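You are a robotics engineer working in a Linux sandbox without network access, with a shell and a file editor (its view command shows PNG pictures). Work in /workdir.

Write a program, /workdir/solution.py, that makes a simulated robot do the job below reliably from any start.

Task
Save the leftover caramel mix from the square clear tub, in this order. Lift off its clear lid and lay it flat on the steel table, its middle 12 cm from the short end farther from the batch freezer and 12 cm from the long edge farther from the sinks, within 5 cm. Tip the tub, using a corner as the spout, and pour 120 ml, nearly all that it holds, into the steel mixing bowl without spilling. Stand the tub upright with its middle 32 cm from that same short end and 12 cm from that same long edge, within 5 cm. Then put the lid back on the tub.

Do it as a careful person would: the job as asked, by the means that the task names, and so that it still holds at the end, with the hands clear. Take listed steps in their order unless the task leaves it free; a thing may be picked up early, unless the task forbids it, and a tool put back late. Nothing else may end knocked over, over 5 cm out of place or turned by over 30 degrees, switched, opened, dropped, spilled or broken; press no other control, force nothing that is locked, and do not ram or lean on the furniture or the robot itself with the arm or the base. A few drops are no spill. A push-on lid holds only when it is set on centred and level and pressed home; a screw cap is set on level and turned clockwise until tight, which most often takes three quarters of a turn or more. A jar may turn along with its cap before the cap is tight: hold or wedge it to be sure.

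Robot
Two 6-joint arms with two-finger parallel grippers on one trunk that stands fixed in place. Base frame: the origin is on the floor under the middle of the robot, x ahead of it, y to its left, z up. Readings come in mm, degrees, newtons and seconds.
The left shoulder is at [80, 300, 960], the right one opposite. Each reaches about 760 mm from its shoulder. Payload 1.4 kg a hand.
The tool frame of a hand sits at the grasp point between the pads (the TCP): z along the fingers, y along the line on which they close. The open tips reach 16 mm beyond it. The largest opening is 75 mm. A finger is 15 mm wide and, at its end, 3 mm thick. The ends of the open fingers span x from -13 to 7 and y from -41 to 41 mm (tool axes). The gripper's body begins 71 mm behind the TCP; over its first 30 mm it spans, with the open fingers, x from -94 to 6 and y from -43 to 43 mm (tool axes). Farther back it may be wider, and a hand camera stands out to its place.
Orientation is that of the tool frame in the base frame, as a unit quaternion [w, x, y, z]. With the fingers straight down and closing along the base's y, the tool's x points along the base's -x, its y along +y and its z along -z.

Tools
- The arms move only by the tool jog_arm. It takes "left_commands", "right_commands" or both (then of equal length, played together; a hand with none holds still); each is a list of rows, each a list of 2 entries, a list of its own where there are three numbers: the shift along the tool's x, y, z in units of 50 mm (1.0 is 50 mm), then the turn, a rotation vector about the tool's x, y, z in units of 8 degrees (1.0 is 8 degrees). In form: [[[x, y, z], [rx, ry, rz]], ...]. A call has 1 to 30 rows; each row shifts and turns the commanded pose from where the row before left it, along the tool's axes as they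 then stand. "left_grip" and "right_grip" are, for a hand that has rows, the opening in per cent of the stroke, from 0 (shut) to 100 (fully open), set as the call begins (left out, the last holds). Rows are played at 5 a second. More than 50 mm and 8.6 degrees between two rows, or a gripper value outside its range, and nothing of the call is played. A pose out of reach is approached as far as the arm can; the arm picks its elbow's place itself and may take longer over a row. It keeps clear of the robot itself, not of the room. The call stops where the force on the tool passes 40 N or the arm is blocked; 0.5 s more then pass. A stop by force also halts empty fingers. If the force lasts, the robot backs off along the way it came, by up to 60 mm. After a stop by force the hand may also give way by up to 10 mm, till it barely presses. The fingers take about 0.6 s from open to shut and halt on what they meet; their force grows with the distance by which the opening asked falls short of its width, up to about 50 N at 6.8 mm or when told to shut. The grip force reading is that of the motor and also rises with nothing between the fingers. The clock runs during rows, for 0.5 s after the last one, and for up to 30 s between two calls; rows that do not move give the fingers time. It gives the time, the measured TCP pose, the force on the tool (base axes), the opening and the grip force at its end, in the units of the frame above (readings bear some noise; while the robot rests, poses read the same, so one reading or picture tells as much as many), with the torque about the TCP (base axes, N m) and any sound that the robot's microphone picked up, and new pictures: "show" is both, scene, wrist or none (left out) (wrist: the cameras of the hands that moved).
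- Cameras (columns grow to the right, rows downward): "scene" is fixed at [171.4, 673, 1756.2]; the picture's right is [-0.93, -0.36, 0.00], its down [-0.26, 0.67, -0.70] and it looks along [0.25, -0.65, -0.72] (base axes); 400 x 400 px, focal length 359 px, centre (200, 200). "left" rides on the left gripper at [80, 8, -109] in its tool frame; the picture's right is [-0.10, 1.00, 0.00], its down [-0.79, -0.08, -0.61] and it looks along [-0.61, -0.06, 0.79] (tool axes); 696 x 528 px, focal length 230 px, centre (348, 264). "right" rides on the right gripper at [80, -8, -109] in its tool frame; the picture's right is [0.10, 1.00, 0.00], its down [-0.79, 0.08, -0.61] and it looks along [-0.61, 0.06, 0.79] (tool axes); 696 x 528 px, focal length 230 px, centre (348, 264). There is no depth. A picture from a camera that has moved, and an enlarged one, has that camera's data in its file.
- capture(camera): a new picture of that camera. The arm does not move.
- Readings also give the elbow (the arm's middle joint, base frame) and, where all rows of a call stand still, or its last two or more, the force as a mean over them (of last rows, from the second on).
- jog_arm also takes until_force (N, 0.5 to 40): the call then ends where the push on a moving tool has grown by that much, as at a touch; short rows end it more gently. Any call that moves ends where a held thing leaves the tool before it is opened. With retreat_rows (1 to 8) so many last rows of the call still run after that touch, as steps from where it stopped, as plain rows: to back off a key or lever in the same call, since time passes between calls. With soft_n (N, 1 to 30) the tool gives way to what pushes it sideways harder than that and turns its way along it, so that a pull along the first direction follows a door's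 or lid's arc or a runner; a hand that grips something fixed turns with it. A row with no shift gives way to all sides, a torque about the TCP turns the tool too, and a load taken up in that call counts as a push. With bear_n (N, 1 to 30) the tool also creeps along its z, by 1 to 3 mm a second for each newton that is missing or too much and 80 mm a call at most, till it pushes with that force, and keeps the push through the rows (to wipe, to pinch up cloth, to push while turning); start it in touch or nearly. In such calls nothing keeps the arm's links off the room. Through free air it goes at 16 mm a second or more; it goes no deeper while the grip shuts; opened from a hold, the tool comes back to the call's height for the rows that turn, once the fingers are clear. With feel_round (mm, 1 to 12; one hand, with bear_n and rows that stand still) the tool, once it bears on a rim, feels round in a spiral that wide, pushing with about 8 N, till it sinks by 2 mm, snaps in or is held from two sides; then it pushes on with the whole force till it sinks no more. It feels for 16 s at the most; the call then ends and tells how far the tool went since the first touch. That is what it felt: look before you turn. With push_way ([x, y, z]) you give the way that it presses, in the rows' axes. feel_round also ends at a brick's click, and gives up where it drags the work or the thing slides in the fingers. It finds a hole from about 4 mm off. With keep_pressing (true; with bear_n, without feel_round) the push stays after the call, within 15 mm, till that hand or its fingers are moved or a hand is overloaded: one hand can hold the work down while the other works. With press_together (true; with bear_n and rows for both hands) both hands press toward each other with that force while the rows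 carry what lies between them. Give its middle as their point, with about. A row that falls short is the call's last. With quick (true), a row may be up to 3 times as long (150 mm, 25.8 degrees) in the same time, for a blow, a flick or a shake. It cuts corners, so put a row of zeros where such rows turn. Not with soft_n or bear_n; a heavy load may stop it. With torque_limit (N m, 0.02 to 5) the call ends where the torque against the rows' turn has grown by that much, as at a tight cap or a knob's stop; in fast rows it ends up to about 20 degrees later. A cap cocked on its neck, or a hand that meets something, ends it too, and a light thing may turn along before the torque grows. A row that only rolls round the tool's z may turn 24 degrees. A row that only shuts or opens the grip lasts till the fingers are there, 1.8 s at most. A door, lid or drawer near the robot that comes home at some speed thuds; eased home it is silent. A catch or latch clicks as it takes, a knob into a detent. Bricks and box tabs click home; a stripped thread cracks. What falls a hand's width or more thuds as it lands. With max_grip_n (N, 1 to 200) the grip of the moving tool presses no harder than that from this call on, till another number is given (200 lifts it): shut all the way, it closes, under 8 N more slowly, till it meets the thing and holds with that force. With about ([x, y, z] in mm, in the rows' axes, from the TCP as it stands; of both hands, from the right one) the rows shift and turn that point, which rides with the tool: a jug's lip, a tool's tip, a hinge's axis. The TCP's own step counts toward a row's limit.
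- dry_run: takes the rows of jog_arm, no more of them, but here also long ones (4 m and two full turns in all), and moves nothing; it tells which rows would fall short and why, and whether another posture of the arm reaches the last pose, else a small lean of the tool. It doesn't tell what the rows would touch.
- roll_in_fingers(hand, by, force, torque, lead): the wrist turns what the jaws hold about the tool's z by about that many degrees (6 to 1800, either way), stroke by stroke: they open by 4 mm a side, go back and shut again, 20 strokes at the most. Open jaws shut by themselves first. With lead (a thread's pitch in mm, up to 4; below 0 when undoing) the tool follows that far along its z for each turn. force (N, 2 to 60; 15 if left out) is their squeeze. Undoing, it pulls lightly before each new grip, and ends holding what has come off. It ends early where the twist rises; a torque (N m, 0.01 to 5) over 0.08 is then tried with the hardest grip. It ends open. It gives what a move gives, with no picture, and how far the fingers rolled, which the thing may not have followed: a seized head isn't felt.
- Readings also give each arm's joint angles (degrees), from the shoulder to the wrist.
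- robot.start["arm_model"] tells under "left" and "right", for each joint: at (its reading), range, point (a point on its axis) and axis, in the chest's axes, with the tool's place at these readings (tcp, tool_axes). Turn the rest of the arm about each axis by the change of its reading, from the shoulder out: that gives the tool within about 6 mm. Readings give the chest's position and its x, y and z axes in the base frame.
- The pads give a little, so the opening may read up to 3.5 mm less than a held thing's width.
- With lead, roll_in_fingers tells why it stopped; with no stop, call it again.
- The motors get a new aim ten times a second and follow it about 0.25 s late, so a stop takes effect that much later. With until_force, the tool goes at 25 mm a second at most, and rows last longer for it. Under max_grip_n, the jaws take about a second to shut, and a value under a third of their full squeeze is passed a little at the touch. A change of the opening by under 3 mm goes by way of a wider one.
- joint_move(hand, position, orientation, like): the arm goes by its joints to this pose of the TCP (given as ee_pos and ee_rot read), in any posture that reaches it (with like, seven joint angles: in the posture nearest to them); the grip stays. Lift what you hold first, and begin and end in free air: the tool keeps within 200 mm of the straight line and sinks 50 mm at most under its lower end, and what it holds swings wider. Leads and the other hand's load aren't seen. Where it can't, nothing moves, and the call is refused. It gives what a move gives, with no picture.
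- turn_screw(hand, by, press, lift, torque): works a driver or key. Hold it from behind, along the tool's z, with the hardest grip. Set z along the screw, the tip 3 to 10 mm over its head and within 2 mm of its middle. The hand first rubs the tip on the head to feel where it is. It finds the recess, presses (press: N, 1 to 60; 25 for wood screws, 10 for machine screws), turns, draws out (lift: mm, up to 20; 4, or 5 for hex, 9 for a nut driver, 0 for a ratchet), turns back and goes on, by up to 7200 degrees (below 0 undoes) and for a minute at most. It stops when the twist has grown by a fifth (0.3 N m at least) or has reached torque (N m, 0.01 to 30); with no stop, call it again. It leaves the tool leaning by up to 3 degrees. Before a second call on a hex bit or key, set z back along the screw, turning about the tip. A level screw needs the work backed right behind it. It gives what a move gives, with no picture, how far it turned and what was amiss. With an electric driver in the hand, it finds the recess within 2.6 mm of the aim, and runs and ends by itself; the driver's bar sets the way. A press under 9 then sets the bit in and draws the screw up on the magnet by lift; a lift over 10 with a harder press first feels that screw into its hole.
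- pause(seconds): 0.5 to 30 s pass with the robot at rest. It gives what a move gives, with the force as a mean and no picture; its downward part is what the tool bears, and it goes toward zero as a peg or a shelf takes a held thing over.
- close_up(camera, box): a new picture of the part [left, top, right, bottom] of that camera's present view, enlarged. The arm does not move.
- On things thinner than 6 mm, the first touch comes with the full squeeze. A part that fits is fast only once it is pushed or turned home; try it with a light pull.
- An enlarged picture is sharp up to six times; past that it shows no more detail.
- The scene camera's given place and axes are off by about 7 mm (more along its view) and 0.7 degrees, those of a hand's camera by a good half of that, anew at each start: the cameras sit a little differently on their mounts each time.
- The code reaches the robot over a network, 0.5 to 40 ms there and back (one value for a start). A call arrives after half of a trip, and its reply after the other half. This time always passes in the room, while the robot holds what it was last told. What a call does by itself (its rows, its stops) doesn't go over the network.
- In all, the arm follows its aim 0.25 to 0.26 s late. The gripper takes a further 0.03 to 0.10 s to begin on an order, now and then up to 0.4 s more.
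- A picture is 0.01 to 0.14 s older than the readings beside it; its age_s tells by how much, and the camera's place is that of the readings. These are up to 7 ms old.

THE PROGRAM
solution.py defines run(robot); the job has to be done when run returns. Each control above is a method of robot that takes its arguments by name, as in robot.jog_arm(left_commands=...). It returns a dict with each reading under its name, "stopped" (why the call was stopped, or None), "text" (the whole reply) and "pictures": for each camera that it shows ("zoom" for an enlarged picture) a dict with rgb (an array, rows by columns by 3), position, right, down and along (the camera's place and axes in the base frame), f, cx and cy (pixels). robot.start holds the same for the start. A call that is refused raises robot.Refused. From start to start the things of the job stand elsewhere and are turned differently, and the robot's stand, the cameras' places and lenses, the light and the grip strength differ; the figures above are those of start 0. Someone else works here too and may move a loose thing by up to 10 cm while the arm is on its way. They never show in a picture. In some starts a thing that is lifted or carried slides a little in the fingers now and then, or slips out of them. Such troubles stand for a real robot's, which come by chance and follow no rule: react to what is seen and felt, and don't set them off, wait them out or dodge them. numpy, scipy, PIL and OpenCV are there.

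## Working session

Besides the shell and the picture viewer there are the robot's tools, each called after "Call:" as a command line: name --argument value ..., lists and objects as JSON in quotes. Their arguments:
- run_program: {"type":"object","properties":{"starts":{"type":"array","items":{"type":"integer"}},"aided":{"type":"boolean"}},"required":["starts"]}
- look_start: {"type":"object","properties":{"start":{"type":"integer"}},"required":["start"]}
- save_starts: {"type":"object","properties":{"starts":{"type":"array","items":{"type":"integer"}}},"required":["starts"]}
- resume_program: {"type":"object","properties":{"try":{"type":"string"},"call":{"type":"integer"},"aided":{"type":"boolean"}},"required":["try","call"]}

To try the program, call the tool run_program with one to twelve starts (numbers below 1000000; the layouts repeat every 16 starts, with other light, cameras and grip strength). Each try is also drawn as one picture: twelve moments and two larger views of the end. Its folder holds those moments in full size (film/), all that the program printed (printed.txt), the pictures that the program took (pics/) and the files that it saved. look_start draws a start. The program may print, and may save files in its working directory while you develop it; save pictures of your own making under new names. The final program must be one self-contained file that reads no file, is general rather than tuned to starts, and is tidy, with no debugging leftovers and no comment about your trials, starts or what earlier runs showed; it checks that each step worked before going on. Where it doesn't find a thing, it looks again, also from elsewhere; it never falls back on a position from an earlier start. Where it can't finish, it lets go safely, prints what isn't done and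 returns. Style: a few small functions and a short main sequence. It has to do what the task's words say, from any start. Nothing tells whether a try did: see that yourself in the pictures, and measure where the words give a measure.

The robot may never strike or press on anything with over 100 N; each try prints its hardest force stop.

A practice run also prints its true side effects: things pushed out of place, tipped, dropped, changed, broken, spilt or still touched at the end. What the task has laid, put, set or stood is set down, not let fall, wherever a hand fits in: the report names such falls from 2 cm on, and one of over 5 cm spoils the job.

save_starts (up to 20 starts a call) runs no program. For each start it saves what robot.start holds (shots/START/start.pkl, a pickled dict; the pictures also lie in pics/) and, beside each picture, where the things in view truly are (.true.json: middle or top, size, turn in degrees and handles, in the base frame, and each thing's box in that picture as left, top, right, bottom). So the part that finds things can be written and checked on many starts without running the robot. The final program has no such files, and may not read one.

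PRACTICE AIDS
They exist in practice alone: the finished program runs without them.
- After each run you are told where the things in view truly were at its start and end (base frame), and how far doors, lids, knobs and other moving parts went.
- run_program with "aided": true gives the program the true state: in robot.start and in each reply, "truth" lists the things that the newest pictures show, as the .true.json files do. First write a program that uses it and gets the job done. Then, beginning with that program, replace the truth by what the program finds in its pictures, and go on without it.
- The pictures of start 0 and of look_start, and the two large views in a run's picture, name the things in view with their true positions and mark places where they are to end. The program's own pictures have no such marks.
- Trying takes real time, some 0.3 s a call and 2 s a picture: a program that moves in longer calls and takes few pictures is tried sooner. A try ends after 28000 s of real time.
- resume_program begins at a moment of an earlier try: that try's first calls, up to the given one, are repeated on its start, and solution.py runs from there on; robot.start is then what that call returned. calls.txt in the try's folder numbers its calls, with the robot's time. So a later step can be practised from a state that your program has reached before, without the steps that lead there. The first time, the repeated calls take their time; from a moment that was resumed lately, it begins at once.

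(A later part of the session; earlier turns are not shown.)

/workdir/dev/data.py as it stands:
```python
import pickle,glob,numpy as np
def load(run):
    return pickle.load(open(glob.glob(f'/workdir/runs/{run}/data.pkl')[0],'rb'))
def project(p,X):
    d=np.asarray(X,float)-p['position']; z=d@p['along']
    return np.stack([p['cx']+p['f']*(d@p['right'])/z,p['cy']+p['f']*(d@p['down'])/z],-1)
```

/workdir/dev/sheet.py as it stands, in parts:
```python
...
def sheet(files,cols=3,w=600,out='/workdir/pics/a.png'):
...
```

Call:
resume_program --try "runs/009_start0" --call 46 --aided true

```text
start 0: the program ran to its end; ended at 138 s after 102 calls; force stops 0; side effects: none; picture: runs/012_start0/film.png
truly, at the start (base frame, mm): pan lid middle [514.0, 12.0, 996.0], turned -8.0 degrees; prep table front edge top [504.0, -135.0, 890.0], turned -90.0 degrees; clear tub middle [514.0, 12.0, 940.0], turned -9.0 degrees; steel mixing bowl middle [530.0, -240.0, 952.0], turned -90.0 degrees; ice cream scoop middle [675.0, 260.0, 903.0], turned -86.0 degrees
truly, at the end (base frame, mm): pan lid middle [496.0, 300.0, 899.0], turned 0.0 degrees; prep table front edge top [504.0, -135.0, 890.0], turned -90.0 degrees; clear tub middle [499.0, 84.0, 940.0], turned -3.0 degrees; steel mixing bowl middle [530.0, -240.0, 952.0], turned -90.0 degrees; whisk middle [800.0, -80.0, 917.0], turned -87.0 degrees; ice cream scoop middle [675.0, 260.0, 903.0], turned -86.0 degrees; funnel middle [800.0, 180.0, 952.0], turned -90.0 degrees
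start [ 82.9  69.7 110.4] tilt 0 low 890.0 gap 42.1
start [80.8 72.2 43.8] tilt 0 low 890.0 gap 41.9
in [42.1 47.5 19.3] tilt 0 low 890.0 gap 41.9
== 55 30 8 24 [42.3 52.6 18.2] tilt 1 low 889.0 gap 15.5
  lifted [44.7 53.  18.2] tilt 1 low 939.0 gap 15.5
  30N [45.2 52.  17.6] tilt 2 low 942.0 gap 15.7
  22N [45.4 51.8 17.5] tilt 2 low 942.0 gap 15.8
  16N [45.7 51.8 17.7] tilt 1 low 942.0 gap 16.0
  11N [45.8 51.7 17.5] tilt 1 low 942.0 gap 16.0
  7N [45.2 52.  17.1] tilt 1 low 943.0 gap 16.0
start [148.6   0.7  55.3] tilt 0 low 890.0 gap 41.6
in [53.9 42.5 17.3] tilt 0 low 890.0 gap 41.6
== 64 21 10 29 [53.9 44.7 15.9] tilt 0 low 890.0 gap 15.5
  lifted [56.7 45.2 16.1] tilt 0 low 943.0 gap 15.5
  30N [56.8 44.9 15.8] tilt 0 low 944.0 gap 15.6
  22N [57.  44.9 16. ] tilt 1 low 946.0 gap 15.7
  16N [57.1 44.1 15.6] tilt 1 low 946.0 gap 16.4
  11N [58.4 43.1 12.1] tilt 1 low 945.0 gap 16.3
  7N [62.5 39.8 10. ] tilt 3 low 938.0 gap 17.3
start [146.5  13.5  40.6] tilt 0 low 890.0 gap 42.3
in [29.5 53.3 19.8] tilt 0 low 890.0 gap 42.3
== 48 36 5 20 [27.7 58.2 17.7] tilt 2 low 889.0 gap 14.9
  lifted [31.7 60.2 17.8] tilt 2 low 943.0 gap 14.8
  30N [31.8 59.7 17.3] tilt 2 low 943.0 gap 15.0
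  22N [31.7 59.7 17.3] tilt 2 low 943.0 gap 15.2
  16N [31.9 59.7 17.4] tilt 2 low 943.0 gap 15.4
  11N [31.9 58.6 17.4] tilt 2 low 943.0 gap 15.5
  7N [32.  58.4 17.6] tilt 2 low 944.0 gap 15.7
```

```bash
cd /workdir/dev; python3 -c "
from data import *; from sheet import sheet
ims=[]
for run in ('009_start0','009_start5'):
    D={d['tag']:d for d in load(run)}
    ims+=[D[k]['pic']['rgb'][::-1,::-1] for k in ['lid0view_h','lid0view_hz','tub1view_hz','tub2viewL_hz','lid2view_hz','lidFhover_h']]
sheet(ims,3,640)"
```

```text
(no output)
```

View /workdir/pics/a.png

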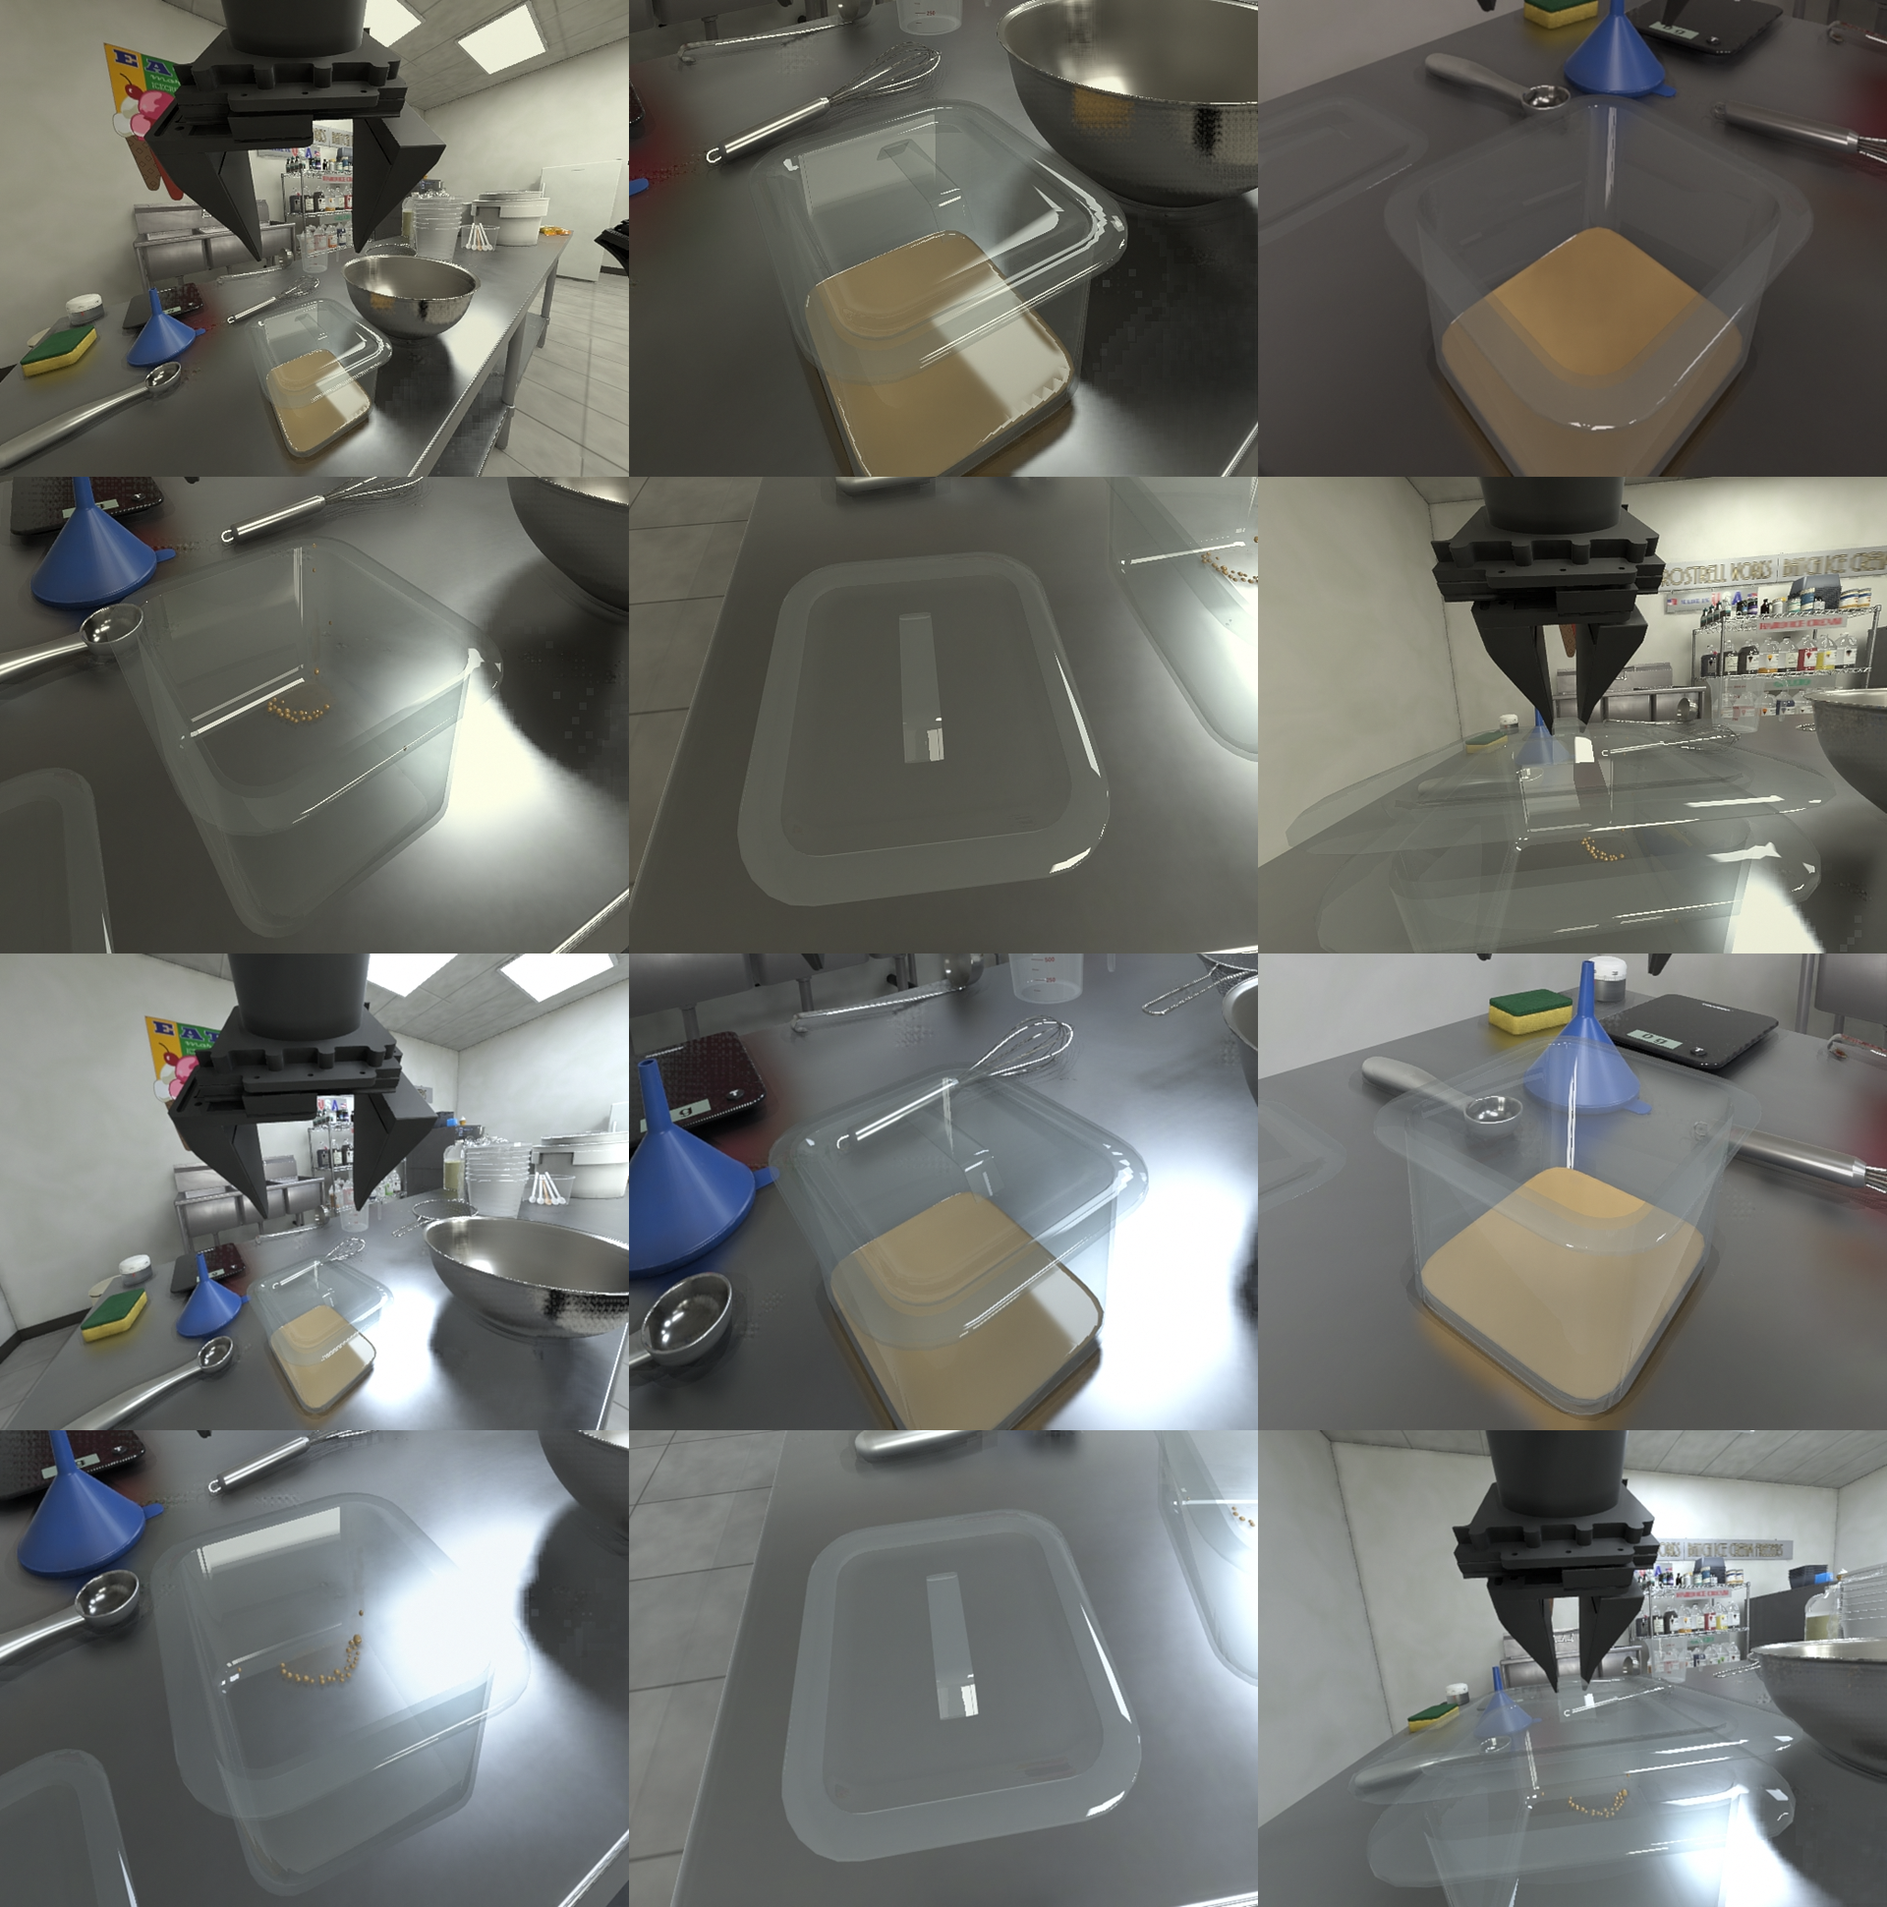

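```bash
cd /workdir; ls; ls dev runs; cat dev/kin.py dev/arm.py
```

```text
dev
pics
runs
shots
solution.py
start0
dev:
arm.py
collect.py
data.py
kin.py
lib0.py
lib1.py
lib2.py
sheet.py
t1.py
t2.py
t3.py

runs:
002_start1
003_start0
004_start0
005_start0
006_start0
007_start0
008_start0
008_start8
009_start0
009_start1
009_start5
009_start8
010_start0
011_start0
012_start0
import numpy as np
from scipy.spatial.transform import Rotation
def turn(axis, deg):
    v = np.eye(3)['xyz'.index(axis)] if isinstance(axis, str) else np.asarray(axis, float) / np.linalg.norm(axis)
    return Rotation.from_rotvec(v * deg, degrees=True).as_matrix()
SHOULDER = {'left': np.array([60., 300, 960]), 'right': np.array([60., -300, 960])}
def joints(side, p, R):
    """returns angles (az, sh, el, pitch, yaw, roll) or None"""
    w = p + R @ [-43.7, 0, -166.3] - SHOULDER[side]
    az = np.degrees(np.arctan2(w[1], w[0]))
    c, s = np.cos(np.radians(az)), np.sin(np.radians(az))
    M = np.array([[c, s, 0], [-s, c, 0], [0, 0, 1]]) @ R
    phi = np.arctan2(M[0, 2], M[2, 2]) % (2 * np.pi)
    yaw = -np.degrees(np.arcsin(np.clip(M[1, 2], -1, 1)))
    roll = np.degrees(np.arctan2(M[1, 0], M[1, 1]))
    r = np.hypot(w[0], w[1]) - 20 - 74 * np.sin(phi)
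    h = w[2] - 74 * np.cos(phi)
    d = np.hypot(r, h)
    k = (d * d - 264 ** 2 - 252.3 ** 2) / (2 * 264 * 252.3)
    if abs(k) > 1: return None
    bend = np.arccos(k)
    sh = np.arctan2(r, h) - np.arctan2(252.3 * np.sin(bend), 264 + 252.3 * np.cos(bend))
    sh, el = np.degrees(sh), np.degrees(bend) + 13.75
    return np.array([az, sh, el, np.degrees(phi) - sh - el, yaw, roll])
LO = np.array([-140, -88, 30, -88, -88, -118.]); HI = np.array([140, 118, 175, 88, 88, 118.])
def margin(side, p, R):
    q = joints(side, p, R)
    return -99 if q is None else min((q - LO).min(), (HI - q).min())
def hand(az, lean):
    return turn('z', az) @ turn('y', 180 - lean)
def pose(side, q):
    az, sh, el, pitch, yaw, roll = q
    a = np.radians([sh, sh + el - 13.75, sh + el + pitch]); L = np.array([264, 252.3, 74])
    R = turn('z', az) @ turn('y', sh + el + pitch) @ turn('x', yaw) @ turn('z', roll)
    w = turn('z', az) @ [20 + L @ np.sin(a), 0, L @ np.cos(a)]
    return SHOULDER[side] + w - R @ [-43.7, 0, -166.3], R
np.set_printoptions(precision=1, suppress=True, linewidth=170)
def log(*a):
    with open('log.txt', 'a') as f: print(*a, file=f)
def rotvec(R):
    return Rotation.from_matrix(R).as_rotvec(degrees=True)

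def spin(w):
    return Rotation.from_rotvec(w, degrees=True).as_matrix()

def between(a, b, step, turn_step):
    (p0, R0), (p1, R1) = a, b
    w = rotvec(R0.T @ R1)
    n = int(np.ceil(max(np.linalg.norm(p1 - p0) / step, np.linalg.norm(w) / turn_step, 1e-6)))
    return [(p0 + (p1 - p0) * k / n, R0 @ spin(w * k / n)) for k in range(1, n + 1)]

class Trouble(Exception):
    pass

class Arm:
    def __init__(self, robot, side):
        self.robot, self.side = robot, side
        self.read(robot.start)
        self.aim = self.cmd = (self.p, self.R)
        self.lag = np.zeros(6)

    def read(self, reply):
        w, x, y, z = reply[self.side + '_ee_rot']
        self.p = np.array(reply[self.side + '_ee_pos'], float)
        self.R = Rotation.from_quat([x, y, z, w]).as_matrix()
        self.gap = reply[self.side + '_finger_gap']

    def follow(self, poses, step=30, turn_step=6, learn=1.0, grip=None, rest=0, **kw):
        way, last = [], self.aim
        for goal in poses:
            goal = (np.array(goal[0], float), goal[1])
            way += between(last, goal, step, turn_step)
            last = goal
        if any(margin(self.side, *w) < -2 for w in way):
            raise Trouble(f'the {self.side} hand cannot reach {last[0].round()}')
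        rows, cmd = [], self.cmd
        for w in way:
            q = np.clip(joints(self.side, *w) + self.lag, LO + [0, 1, -8, 1, 1, 1], HI - 1)
            for p, R in between(cmd, pose(self.side, q), 48, 8):
                rows.append([(cmd[1].T @ (p - cmd[0]) / 50).tolist(), (rotvec(cmd[1].T @ R) / 8).tolist()])
                cmd = (p, R)
        rows += [[[0, 0, 0], [0, 0, 0]]] * rest
        if grip is not None:
            kw[self.side + '_grip'] = grip / 0.75
        for i in range(0, len(rows), 30):
            reply = self.robot.jog_arm(**{self.side + '_commands': rows[i:i + 30]}, **kw)
            self.read(reply)
            if reply['stopped'] or 'out of reach' in reply['text']:
                log(reply['text'])
                self.aim = self.cmd = (self.p, self.R)
                raise Trouble(f'the {self.side} arm was stopped')
        self.aim, self.cmd = last, cmd
        self.lag += learn * (joints(self.side, *cmd) - joints(self.side, self.p, self.R) - self.lag)
        log('  ', self.side[0], 'to', last[0], 'err', self.p - last[0], 'rot', rotvec(self.R @ last[1].T), 'lag', self.lag, 'gap', self.gap)
        return reply

    def move(self, p, R=None, **kw):
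        return self.follow([(p, self.aim[1] if R is None else R)], **kw)

    def shift(self, d, **kw):
        return self.move(self.aim[0] + d, **kw)

    def grip(self, mm):
        return self.follow([], grip=mm, rest=4, learn=0)

    def swing(self, p, R, **kw):
        q0, q1 = joints(self.side, *self.aim), joints(self.side, np.array(p, float), R)
        return self.follow([pose(self.side, q0 + (q1 - q0) * k / 4) for k in range(1, 5)], **kw)
```

```bash
cd /workdir; cat dev/collect.py; cat dev/data.py dev/sheet.py
```

```text
import pickle
np.set_printoptions(precision=1, suppress=True, linewidth=170)
def project(p,X):
    d=np.asarray(X,float)-p['position']; z=d@p['along']
    return np.stack([p['cx']+p['f']*(d@p['right'])/z,p['cy']+p['f']*(d@p['down'])/z],-1)
def zoom(robot,cam,pic,X,half):
    u=project(pic,X); h=pic['f']*half/((np.array(X)-pic['position'])@pic['along'])
    H,W=pic['rgb'].shape[:2]; h=min(h,H/2); hw=h*W/H
    u=np.clip(u,[hw,h],[W-hw,H-h])
    return robot.close_up(camera=cam,box=[int(u[0]-hw),int(u[1]-h),int(u[0]+hw),int(u[1]+h)])
DATA=[]; KNOWN={}
def truth(r):
    for t in r['truth']: KNOWN[t['name']]=t
    return dict(KNOWN)
def rec(tag,r,cam,arms):
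    DATA.append(dict(tag=tag,pic=r['pictures'][cam],truth=truth(r),arms={a.side:(a.p,a.R,a.gap) for a in arms}))
def show(tag):
    print(tag,' | '.join(f"{n} {KNOWN[n]['centre']} y{KNOWN[n]['yaw']} t{KNOWN[n]['tilt']}" for n in ('pan lid','clear tub','steel mixing bowl')))
def view_pose(side,target,dist=330):
    d=target-SHOULDER[side]; az=np.degrees(np.arctan2(d[1],d[0]))
    for down in range(55,15,-5):
        R=hand(az,90-down-9)
        cam=target-turn('z',az)@turn('y',down)@[dist,0,0]
        p=cam-R@[80,0,-109]
        if margin(side,p,R)>6: return p,R
PARK={'left':pose('left',[10,-35,125,65,0,0]),'right':pose('right',[-10,-35,125,65,0,0])}
corn=np.array([[sx*a,sy*b,z] for sx in(-1,1) for sy in (-1,1) for a,b,z in((60,57,0),(80,77,100))])
def pour_pose(b,psi,th,rel,half):
    T=turn('z',psi)@turn('y',th)@turn('z',45)
    S=np.array([half[0]-14,14-half[1],100.])
    low=((corn-S)@T.T)[:,2].min()
    o=np.array([b[0],b[1],1045-low])-turn('z',psi)@[15,0,0]-T@S
    return o+T@rel[0],T@rel[1]
def run(robot):
    try: job(robot)
    except Trouble as e: print('TROUBLE',e)
    pickle.dump(DATA,open('data.pkl','wb'))
def job(robot):
    truth(robot.start); sc=robot.start['pictures']['scene']
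    L,A=Arm(robot,'left'),Arm(robot,'right'); arms=(L,A)
    e=KNOWN['prep table front edge']['top']; corner=np.array([e[0]-124,e[1]+555,890])
    C=lambda n: np.array(KNOWN[n]['centre'])
    def hlook(arm,tag,X=None,half=130):
        r=robot.capture(camera=arm.side); rec(tag+'_h',r,arm.side,arms)
        if X is not None: rec(tag+'_hz',zoom(robot,arm.side,r['pictures'][arm.side],X,half),'zoom',arms)
        show(tag)
    def slook(tag,X,half=150): rec(tag+'_sz',zoom(robot,'scene',sc,X,half),'zoom',arms)
    for a in arms:
        a.move([a.p[0]-15,a.p[1],max(a.p[2],970)]); a.swing(*PARK[a.side])
    rec('park_s',robot.capture(camera='scene'),'scene',arms)
    slook('wide',np.array([520,0,950]),330); slook('tub0',C('clear tub')+[0,0,10]); slook('corner',corner+[100,-100,0],250); slook('bowl',C('steel mixing bowl'),200)
    hlook(L,'parkL'); hlook(A,'parkR')
    def pick_lid(tag):
        L.swing(*view_pose('left',C('pan lid')-[0,0,35 if C('pan lid')[2]>950 else 0]),grip=65); hlook(L,tag+'view',C('pan lid')-[0,0,30])
        for k in range(2):
            h=C('pan lid')+[0,0,7]; y=KNOWN['pan lid']['yaw']
            opts=[(lean+1.2*abs(sk),a+sk,lean) for a in (y-360,y-180,y,y+180,y+360) if abs(a)<120 for sk in range(-35,36,5) for lean in range(45,69,2) if min(margin('left',h+[0,0,dz],hand(a+sk,lean)) for dz in(0,50))>4]
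            _,az,lean=min(opts); R=hand(az,lean); print('lid grasp',az,lean,y)
            if k==0:
                L.move(h+[0,0,50]-turn('z',az)@[50,0,0],R); hlook(L,tag+'near')
        L.move(h+[0,0,45],R); L.move(h+[0,0,25],step=8); hlook(L,tag+'over')
        L.move(h-[0,0,5],step=8,learn=0); L.grip(0); hlook(L,tag+'grip')
        L.shift([0,0,25],step=8); L.shift([0,0,25],step=10); hlook(L,tag+'lift'); slook(tag+'lift',C('pan lid'))
        return az,lean
    def put_lid(g,az,tag):
        lean=np.degrees(np.arccos(-L.aim[1][2,2]))
        for k in range(2):
            truth(robot.capture(camera='scene'))
            dy=(az-KNOWN['pan lid']['yaw']+90)%180-90; T=turn('z',dy); p=g+T@(L.p-C('pan lid'))
            if k==0: L.move([p[0],p[1],1055],T@L.aim[1]); hlook(L,tag+'carry')
        L.move(p+[0,0,45],T@L.aim[1]); L.move(p+[0,0,20],step=8); hlook(L,tag+'hover'); slook(tag+'hover',g)
        L.move(p-[0,0,3],step=6,learn=0); hlook(L,tag+'down')
    pick_lid('lid0')
    put_lid(corner+[112,-120,9],0,'lidT')
    L.grip(50); L.shift([0,0,60],step=12); L.swing(*PARK['left'])
    A.swing(*view_pose('right',C('steel mixing bowl'),400),grip=42); hlook(A,'bowlview')
    A.swing(*view_pose('right',C('clear tub'))); hlook(A,'tub1view',C('clear tub')); slook('tub1',C('clear tub'))
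    G=corner+[120,-320,0]
    def tub_grasp(arm,s):
        c=C('clear tub')-[0,0,50]; y=KNOWN['clear tub']['yaw']; opts=[]
        for k in range(-4,5):
            half=(88,81) if k%2==0 else (81,88); az=y+90*k
            if abs(az)>90: continue
            for lean in (52,56,60,64,67):
                rel=(np.array([half[0]-78,s*(half[1]-8),84.]),hand(0,lean)); T=turn('z',az)
                m=min(margin(arm.side,c+T@rel[0]+[0,0,dz],T@rel[1]) for dz in(0,120))
                pl=max(margin(arm.side,G+turn('z',a)@rel[0]+[0,0,40],turn('z',a)@rel[1]) for a in range(-40,60,10))
                po=max(min(margin(arm.side,*pour_pose(C('steel mixing bowl'),psi,th,rel,half)) for th in (20,45,75,98)) for psi in range(-110,-50,10)) if s<0 else 99
                opts.append((min(m,po,12)+0.05*min(pl,12)-0.01*lean,az,lean,rel,half,m,pl,po))
        o=max(opts,key=lambda o:o[0]); print('tub grasp',o[1:3],o[5:]); T=turn('z',o[1])
        return c+T@o[3][0],T@o[3][1],o[3],o[4]
    def pick_tub(arm,s,tag):
        p,R,rel,half=tub_grasp(arm,s)
        arm.move(p+[0,0,90]-R[:,2]*[60,60,0],R,grip=42); hlook(arm,tag+'near')
        p,R,rel,half=tub_grasp(arm,s)
        arm.move(p+[0,0,85],R); arm.move(p+[0,0,55],step=10); hlook(arm,tag+'over')
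        arm.move(p+[0,0,8],step=10); arm.move(p,step=10,learn=0); hlook(arm,tag+'in')
        arm.grip(0); hlook(arm,tag+'grip')
        for dz in (20,40,70,100): arm.move(p+[0,0,dz],step=10)
        hlook(arm,tag+'lift'); arm.move(p+[0,0,145])
        return rel,half
    def stand(arm,rel,half,tag):
        for back in range(0,150,10):
            d=(SHOULDER[arm.side]-G)*[1,1,0]; g=G+d/np.linalg.norm(d)*back; opts=[]
            for a in range(-60,70,5):
                T=turn('z',a); m=min(margin(arm.side,g+T@rel[0]+[0,0,dz],T@rel[1]) for dz in(0,70))
                bar=a if half[0]>half[1] else a-90; bar=(bar+90)%180-90
                hi=max(margin(arm.side,g+T@rel[0]+[0,0,145]-T@[b,0,0],T@rel[1]) for b in (0,30,60))
                if m>4 and hi>4: opts.append((abs(bar+10)-2*min(m,20),a))
            if opts: break
        T=turn('z',min(opts)[1]); p=g+T@rel[0]; print('stand',back,min(opts))
        way=p+[0,0,145]-(T@[1,0,0])*0
        for b in range(0,200,10):
            way=p+[0,0,145]-T@[b,0,0]
            if margin(arm.side,way,T@rel[1])>4: break
        arm.move(way,T@rel[1]); arm.move(p+[0,0,60]); arm.move(p+[0,0,30],step=10); hlook(arm,tag+'hover')
        arm.move(p-[0,0,18],step=6,learn=0); hlook(arm,tag+'down'); arm.grip(42)
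        arm.aim=(arm.p,arm.R); arm.lag=joints(arm.side,*arm.cmd)-joints(arm.side,arm.p,arm.R)
        arm.shift([0,0,30],step=8); arm.shift([0,0,35],step=10); hlook(arm,tag+'free'); arm.shift([0,0,50]-T@[80,0,0])
        return back
    rel,half=pick_tub(A,-1,'tub1')
    psi=max(range(-110,-50,5),key=lambda psi:min(margin('right',*pour_pose(C('steel mixing bowl'),psi,th,rel,half)) for th in (0,20,45,75,98)))
    P=lambda th: pour_pose(C('steel mixing bowl'),psi,th,rel,half)
    A.follow([P(10),P(25),P(40)],step=20,turn_step=4); hlook(A,'pour40')
    A.follow([P(45),P(50)],step=20,turn_step=3); hlook(A,'pour50')
    for th in (62,74,86,96): A.follow([P(th-6),P(th)],step=10,turn_step=1.5); hlook(A,f'pour{th}')
    robot.pause(seconds=3); hlook(A,'poured')
    A.follow([P(70),P(45),P(20),P(10)],step=20,turn_step=5)
    back=stand(A,rel,half,'tub2')
    A.swing(*view_pose('right',C('clear tub'))); hlook(A,'tub2viewR',C('clear tub')); A.swing(*PARK['right'])
    slook('tub2',C('clear tub')); slook('lid2',C('pan lid')); slook('wide2',corner+[120,-220,40],300)
    L.swing(*view_pose('left',C('clear tub'))); hlook(L,'tub2viewL',C('clear tub'))
    if back>15:
        stand(L,*pick_tub(L,1,'tub3'),'tub4')
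    pick_lid('lid2')
    L.move([L.aim[0][0],L.aim[0][1],1055]); hlook(L,'lid2up')
    put_lid(C('clear tub')+[0,0,56],KNOWN['clear tub']['yaw'],'lidF')
    L.grip(25); L.shift([0,0,-4],learn=0); c=L.aim[0]
    L.follow([(c+[r*np.cos(a),r*np.sin(a),0],L.aim[1]) for a,r in zip(np.arange(0,14,0.7),np.r_[np.linspace(8,18,10),np.linspace(18,8,10)])]+[(c,L.aim[1])],learn=0); hlook(L,'jiggled')
    L.grip(50); L.shift([0,0,50],step=12)
    L.swing(*view_pose('left',C('clear tub')+[0,0,20])); hlook(L,'endview',C('clear tub')+[0,0,20])
    L.swing(*PARK['left']); slook('end',C('clear tub')+[0,0,10])
import pickle,glob,numpy as np
def load(run):
    return pickle.load(open(glob.glob(f'/workdir/runs/{run}/data.pkl')[0],'rb'))
def project(p,X):
    d=np.asarray(X,float)-p['position']; z=d@p['along']
    return np.stack([p['cx']+p['f']*(d@p['right'])/z,p['cy']+p['f']*(d@p['down'])/z],-1)
import sys,glob
from PIL import Image, ImageDraw
def sheet(files,cols=3,w=600,out='/workdir/pics/a.png'):
    ims=[Image.open(f).convert('RGB') if isinstance(f,str) else Image.fromarray(f) for f in files]
    ims=[im.resize((w,int(im.height*w/im.width)),Image.LANCZOS) for im in ims]
    rows=[ims[i:i+cols] for i in range(0,len(ims),cols)]
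    W=Image.new('RGB',(cols*w,sum(max(i.height for i in r) for r in rows))); y=0;k=0
    for r in rows:
        for j,im in enumerate(r):
            W.paste(im,(j*w,y))
            if isinstance(files[k],str): ImageDraw.Draw(W).text((j*w+4,y+4),files[k].split('/')[-1],fill=(255,255,0))
            k+=1
        y+=max(i.height for i in r)
    W.save(out)
if __name__=='__main__':
    run=glob.glob(f'/workdir/runs/{sys.argv[1]}_*')[0]
    fs=[f for n in sys.argv[4:] for f in sorted(glob.glob(f'{run}/pics/{n}*.png'))]
    sheet(fs,int(sys.argv[2]),int(sys.argv[3]))
```

```bash
cd /workdir/dev; python -c "
from data import *
D=load('009_start0')
for i,d in enumerate(D): print(i,d['tag'],d['pic']['rgb'].shape,round(d['pic']['f']),end=' | ')
import json
print()
for k,v in D[0]['truth'].items(): print(k,v)
print(D[5]['pic'].keys())
"; cat ../runs/009_start0/printed.txt | tail -40; ls ../runs/009_start0
```

```text
0 park_s (400, 400, 3) 359 | 1 wide_sz (400, 400, 3) 671 | 2 tub0_sz (400, 400, 3) 1465 | 3 corner_sz (400, 400, 3) 740 | 4 bowl_sz (400, 400, 3) 1260 | 5 parkL_h (528, 696, 3) 230 | 6 parkR_h (528, 696, 3) 230 | 7 lid0view_h (528, 696, 3) 230 | 8 lid0view_hz (528, 696, 3) 588 | 9 lid0near_h (528, 696, 3) 230 | 10 lid0over_h (528, 696, 3) 230 | 11 lid0grip_h (528, 696, 3) 230 | 12 lid0lift_h (528, 696, 3) 230 | 13 lid0lift_sz (400, 400, 3) 1368 | 14 lidTcarry_h (528, 696, 3) 230 | 15 lidThover_h (528, 696, 3) 230 | 16 lidThover_sz (400, 400, 3) 1249 | 17 lidTdown_h (528, 696, 3) 230 | 18 bowlview_h (528, 696, 3) 230 | 19 tub1view_h (528, 696, 3) 230 | 20 tub1view_hz (528, 696, 3) 596 | 21 tub1_sz (400, 400, 3) 1465 | 22 tub1near_h (528, 696, 3) 230 | 23 tub1over_h (528, 696, 3) 230 | 24 tub1in_h (528, 696, 3) 230 | 25 tub1grip_h (528, 696, 3) 230 | 26 tub1lift_h (528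, 696, 3) 230 | 27 pour40_h (528, 696, 3) 230 | 28 pour50_h (528, 696, 3) 230 | 29 pour62_h (528, 696, 3) 230 | 30 pour74_h (528, 696, 3) 230 | 31 pour86_h (528, 696, 3) 230 | 32 pour96_h (528, 696, 3) 230 | 33 poured_h (528, 696, 3) 230 | 34 tub2hover_h (528, 696, 3) 230 | 35 tub2down_h (528, 696, 3) 230 | 36 tub2free_h (528, 696, 3) 230 | 37 tub2viewR_h (528, 696, 3) 230 | 38 tub2viewR_hz (528, 696, 3) 594 | 39 tub2_sz (400, 400, 3) 1368 | 40 lid2_sz (400, 400, 3) 1249 | 41 wide2_sz (400, 400, 3) 656 | 42 tub2viewL_h (528, 696, 3) 230 | 43 tub2viewL_hz (528, 696, 3) 594 | 44 lid2view_h (528, 696, 3) 230 | 45 lid2view_hz (528, 696, 3) 614 | 46 lid2near_h (528, 696, 3) 230 | 47 lid2over_h (528, 696, 3) 230 | 48 lid2grip_h (528, 696, 3) 230 | 49 lid2lift_h (528, 696, 3) 230 | 50 lid2lift_sz (400, 400, 3) 1207 | 51 lid2up_h (528, 696, 3) 230 | 52 lidFcarry_h (528, 696, 3) 230 | 53 lidFhover_h (528, 696, 3) 230 | 54 lidFhover_sz (400, 400, 3) 1330 | 55 lidFdown_h (528, 696, 3) 230 | 56 jiggled_h (528, 696, 3) 230 | 57 endview_h (528, 696, 3) 230 | 58 endview_hz (528, 696, 3) 581 | 59 end_sz (400, 400, 3) 1368 | 
pan lid {'name': 'pan lid', 'centre': [514.0, 12.0, 996.0], 'size': [176.0, 162.0, 18.0], 'yaw': -8.0, 'tilt': 0, 'foot_top_z': [987.0, 1005.0], 'handles': [[514.0, 12.0, 1003.0]]}
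prep table front edge {'name': 'prep table front edge', 'top': [504.0, -135.0, 890.0], 'size': [1100.0, 240.0], 'yaw': -90.0}
clear tub {'name': 'clear tub', 'centre': [514.0, 12.0, 940.0], 'size': [176.0, 162.0, 100.0], 'yaw': -9.0, 'tilt': 0, 'foot_top_z': [890.0, 990.0]}
steel mixing bowl {'name': 'steel mixing bowl', 'centre': [530.0, -240.0, 952.0], 'size': [260.0, 256.0, 125.0], 'yaw': -90.0, 'tilt': 0, 'foot_top_z': [890.0, 1015.0]}
ice cream scoop {'name': 'ice cream scoop', 'centre': [675.0, 260.0, 903.0], 'size': [190.0, 48.0, 26.0], 'yaw': -86.0, 'tilt': 0, 'foot_top_z': [890.0, 916.0], 'handles': [[672.0, 303.0, 903.0]]}
dict_keys(['position', 'right', 'down', 'along', 'f', 'cx', 'cy', 'age_s', 'rgb'])
tub2free pan lid [496.0, 300.0, 899.0] y0.0 t0 | clear tub [506.0, 113.0, 940.0] y6.0 t0 | steel mixing bowl [530.0, -240.0, 952.0] y-90.0 t0
   r to [ 444.9   28.6 1092.2] err [1.5 1.2 1.7] rot [0.3 0.  0.3] lag [ 0.1 -0.4  0.5  0.1  0.5  0.1] gap 41.7
   r to [ 417.3   30.9 1122.3] err [-2.5 -1.6  2.8] rot [-0.  -0.3 -0.6] lag [-0.1  0.5 -0.3  0.2 -0.3 -0.3] gap 41.7
tub2viewR pan lid [496.0, 300.0, 899.0] y0.0 t0 | clear tub [506.0, 113.0, 940.0] y6.0 t0 | steel mixing bowl [530.0, -240.0, 952.0] y-90.0 t0
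   r to [ 232.9 -330.5 1000. ] err [ 2.2 -2.1  2.3] rot [ 0.   0.3 -0.1] lag [ 0.5 -0.5  0.7 -0.1 -0.1  0.1] gap 41.7
   l to [ 409.6  153.4 1132.2] err [-1.8  1.9 -0.2] rot [-0.1  0.5  0.2] lag [-0.2 -0.3  0.6 -0.1 -0.2  0.1] gap 50.2
tub2viewL pan lid [496.0, 300.0, 899.0] y0.0 t0 | clear tub [506.0, 113.0, 940.0] y6.0 t0 | steel mixing bowl [530.0, -240.0, 952.0] y-90.0 t0
   l to [ 426.4  300.  1106.4] err [-1.1 -1.1  1.4] rot [ 0.3 -0.6 -0.2] lag [ 0.1  0.5 -0.2  0.6  0.1  0.1] gap 65.4
lid2view pan lid [496.0, 300.0, 899.0] y0.0 t0 | clear tub [506.0, 113.0, 940.0] y6.0 t0 | steel mixing bowl [530.0, -240.0, 952.0] y-90.0 t0
lid grasp 0.0 45 0.0
   l to [446. 300. 956.] err [ 1.1  0.7 -4.8] rot [-0.   1.4  0.1] lag [ 0.  -0.9  0.8 -0.4  0.1  0.1] gap 65.4
lid2near pan lid [496.0, 300.0, 899.0] y0.0 t0 | clear tub [506.0, 113.0, 940.0] y6.0 t0 | steel mixing bowl [530.0, -240.0, 952.0] y-90.0 t0
lid grasp 0.0 45 0.0
   l to [496. 300. 951.] err [-6.9  0.2 -0.5] rot [ 0.3 -0.  -0. ] lag [ 0.1  0.5 -1.  -0.1  0.3 -0. ] gap 65.4
   l to [496. 300. 931.] err [5.2 0.1 8.8] rot [ 0.1 -1.2  0. ] lag [ 0.1  0.7  0.2 -0.3  0.4 -0. ] gap 65.4
lid2over pan lid [496.0, 300.0, 899.0] y0.0 t0 | clear tub [506.0, 113.0, 940.0] y6.0 t0 | steel mixing bowl [530.0, -240.0, 952.0] y-90.0 t0
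   l to [496. 300. 901.] err [ 5.4 -0.3  8.4] rot [-0.  -1.8  0.1] lag [ 0.1  0.7  0.2 -0.3  0.4 -0. ] gap 65.4
   l to [496. 300. 901.] err [ 6.6 -0.6  7.9] rot [-0.2 -2.3 -0.3] lag [ 0.1  0.7  0.2 -0.3  0.4 -0. ] gap 17.2
lid2grip pan lid [497.0, 299.0, 899.0] y0.0 t0 | clear tub [506.0, 113.0, 940.0] y6.0 t0 | steel mixing bowl [530.0, -240.0, 952.0] y-90.0 t0
   l to [496. 300. 926.] err [ -0.3  -1.2 -12.8] rot [-0.1  0.7 -0.3] lag [ 0.2 -0.7 -0.8  1.4  0.2 -0.1] gap 17.2
   l to [496. 300. 951.] err [-6.8 -0.5 -4.9] rot [-0.3  1.6 -0.1] lag [ 0.1 -0.5 -1.3  0.2 -0.2 -0. ] gap 17.2
lid2lift pan lid [481.0, 299.0, 936.0] y0.0 t4 | clear tub [506.0, 113.0, 940.0] y6.0 t0 | steel mixing bowl [530.0, -240.0, 952.0] y-90.0 t0
   l to [ 496.  300. 1055.] err [-0.4  1.   1.6] rot [-0.1 -0.   0.1] lag [-0.1 -0.5 -1.1 -0.2 -0.4 -0. ] gap 17.2
lid2up pan lid [487.0, 300.0, 1046.0] y0.0 t2 | clear tub [506.0, 113.0, 940.0] y6.0 t0 | steel mixing bowl [530.0, -240.0, 952.0] y-90.0 t0
   l to [ 514.4  114.9 1055. ] err [-1.  -0.5  7.3] rot [-0.3 -0.9 -0.6] lag [-0.1  0.4 -1.1  0.1 -0.7 -0.5] gap 17.2
lidFcarry pan lid [505.0, 113.0, 1050.0] y6.0 t2 | clear tub [506.0, 113.0, 940.0] y6.0 t0 | steel mixing bowl [530.0, -240.0, 952.0] y-90.0 t0
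   l to [ 514.4  114.4 1053.3] err [ 0.  -0.1  3.6] rot [-0.3 -0.4  0.2] lag [-0.   0.6 -0.8 -0.  -0.6 -0.3] gap 17.2
   l to [ 514.4  114.4 1028.3] err [ 0.  -0.5 -3.4] rot [0.5 1.  0.2] lag [ 0.  -0.5  0.6 -1.5 -0.5 -0.1] gap 17.2
lidFhover pan lid [506.0, 113.0, 1013.0] y6.0 t4 | clear tub [506.0, 113.0, 940.0] y6.0 t0 | steel mixing bowl [530.0, -240.0, 952.0] y-90.0 t0
   l to [ 514.4  114.4 1005.3] err [ 4.2 -1.1  5.2] rot [-0.3 -1.6  0.4] lag [ 0.  -0.5  0.6 -1.5 -0.5 -0.1] gap 17.2
lidFdown pan lid [511.0, 112.0, 998.0] y7.0 t1 | clear tub [510.0, 112.0, 940.0] y7.0 t0 | steel mixing bowl [530.0, -240.0, 952.0] y-90.0 t0
   l to [ 514.4  114.4 1005.3] err [ 4.3 -1.   5.2] rot [-0.3 -1.6  0.4] lag [ 0.  -0.5  0.6 -1.5 -0.5 -0.1] gap 25.2
   l to [ 514.4  114.4 1001.3] err [ 6.6 -2.   7.3] rot [-0.7 -2.5  0.5] lag [ 0.  -0.5  0.6 -1.5 -0.5 -0.1] gap 25.2
   l to [ 514.4  114.4 1001.3] err [8.4 0.8 7.4] rot [-0.7 -2.5  0.5] lag [ 0.  -0.5  0.6 -1.5 -0.5 -0.1] gap 25.2
jiggled pan lid [513.0, 111.0, 996.0] y5.0 t0 | clear tub [511.0, 112.0, 940.0] y5.0 t0 | steel mixing bowl [530.0, -240.0, 952.0] y-90.0 t0
   l to [ 514.4  114.4 1001.3] err [9.9 1.5 7.7] rot [-0.7 -2.8  0.6] lag [ 0.  -0.5  0.6 -1.5 -0.5 -0.1] gap 50.5
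   l to [ 514.4  114.4 1051.3] err [2.5 1.3 5.8] rot [-0.5 -1.9  0.3] lag [-0.1  0.7 -0.8  0.7 -0.1 -0.2] gap 50.5
   l to [ 414.5  152.2 1152.2] err [ 3.5 -2.9 -7.8] rot [0.5 1.  0.5] lag [ 0.3 -0.5 -0.9  0.8  0.5  0.5] gap 50.5
endview pan lid [513.0, 113.0, 996.0] y5.0 t0 | clear tub [511.0, 112.0, 940.0] y5.0 t0 | steel mixing bowl [530.0, -240.0, 952.0] y-90.0 t0
   l to [ 232.9  330.5 1000. ] err [-1.6 -0.5  6.8] rot [-0.1 -0.2 -0.4] lag [ 0.1 -0.3  0.6 -0.7  0.1  0.1] gap 50.5
calls.txt
data.pkl
film
film.png
pics
printed.txt
solution.py
```

View /workdir/start0/pics/000_scene.png

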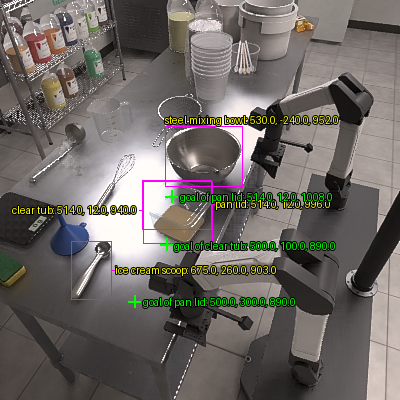

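```bash
cd /workdir/dev; python -c "
from data import *
from sheet import sheet
D={d['tag']:d for d in load('009_start0')}
sheet([D[t]['pic']['rgb'] for t in ['parkL_h','parkR_h','lid0view_h','lid0view_hz','bowlview_h','tub1view_hz']],2,696,'/workdir/pics/a.png')
sheet([D[t]['pic']['rgb'] for t in ['lid0near_h','lid0over_h','lid0lift_h','lidThover_h','tub2viewL_hz','lid2view_hz']],2,696,'/workdir/pics/b.png')
"
```

```text
(no output)
```

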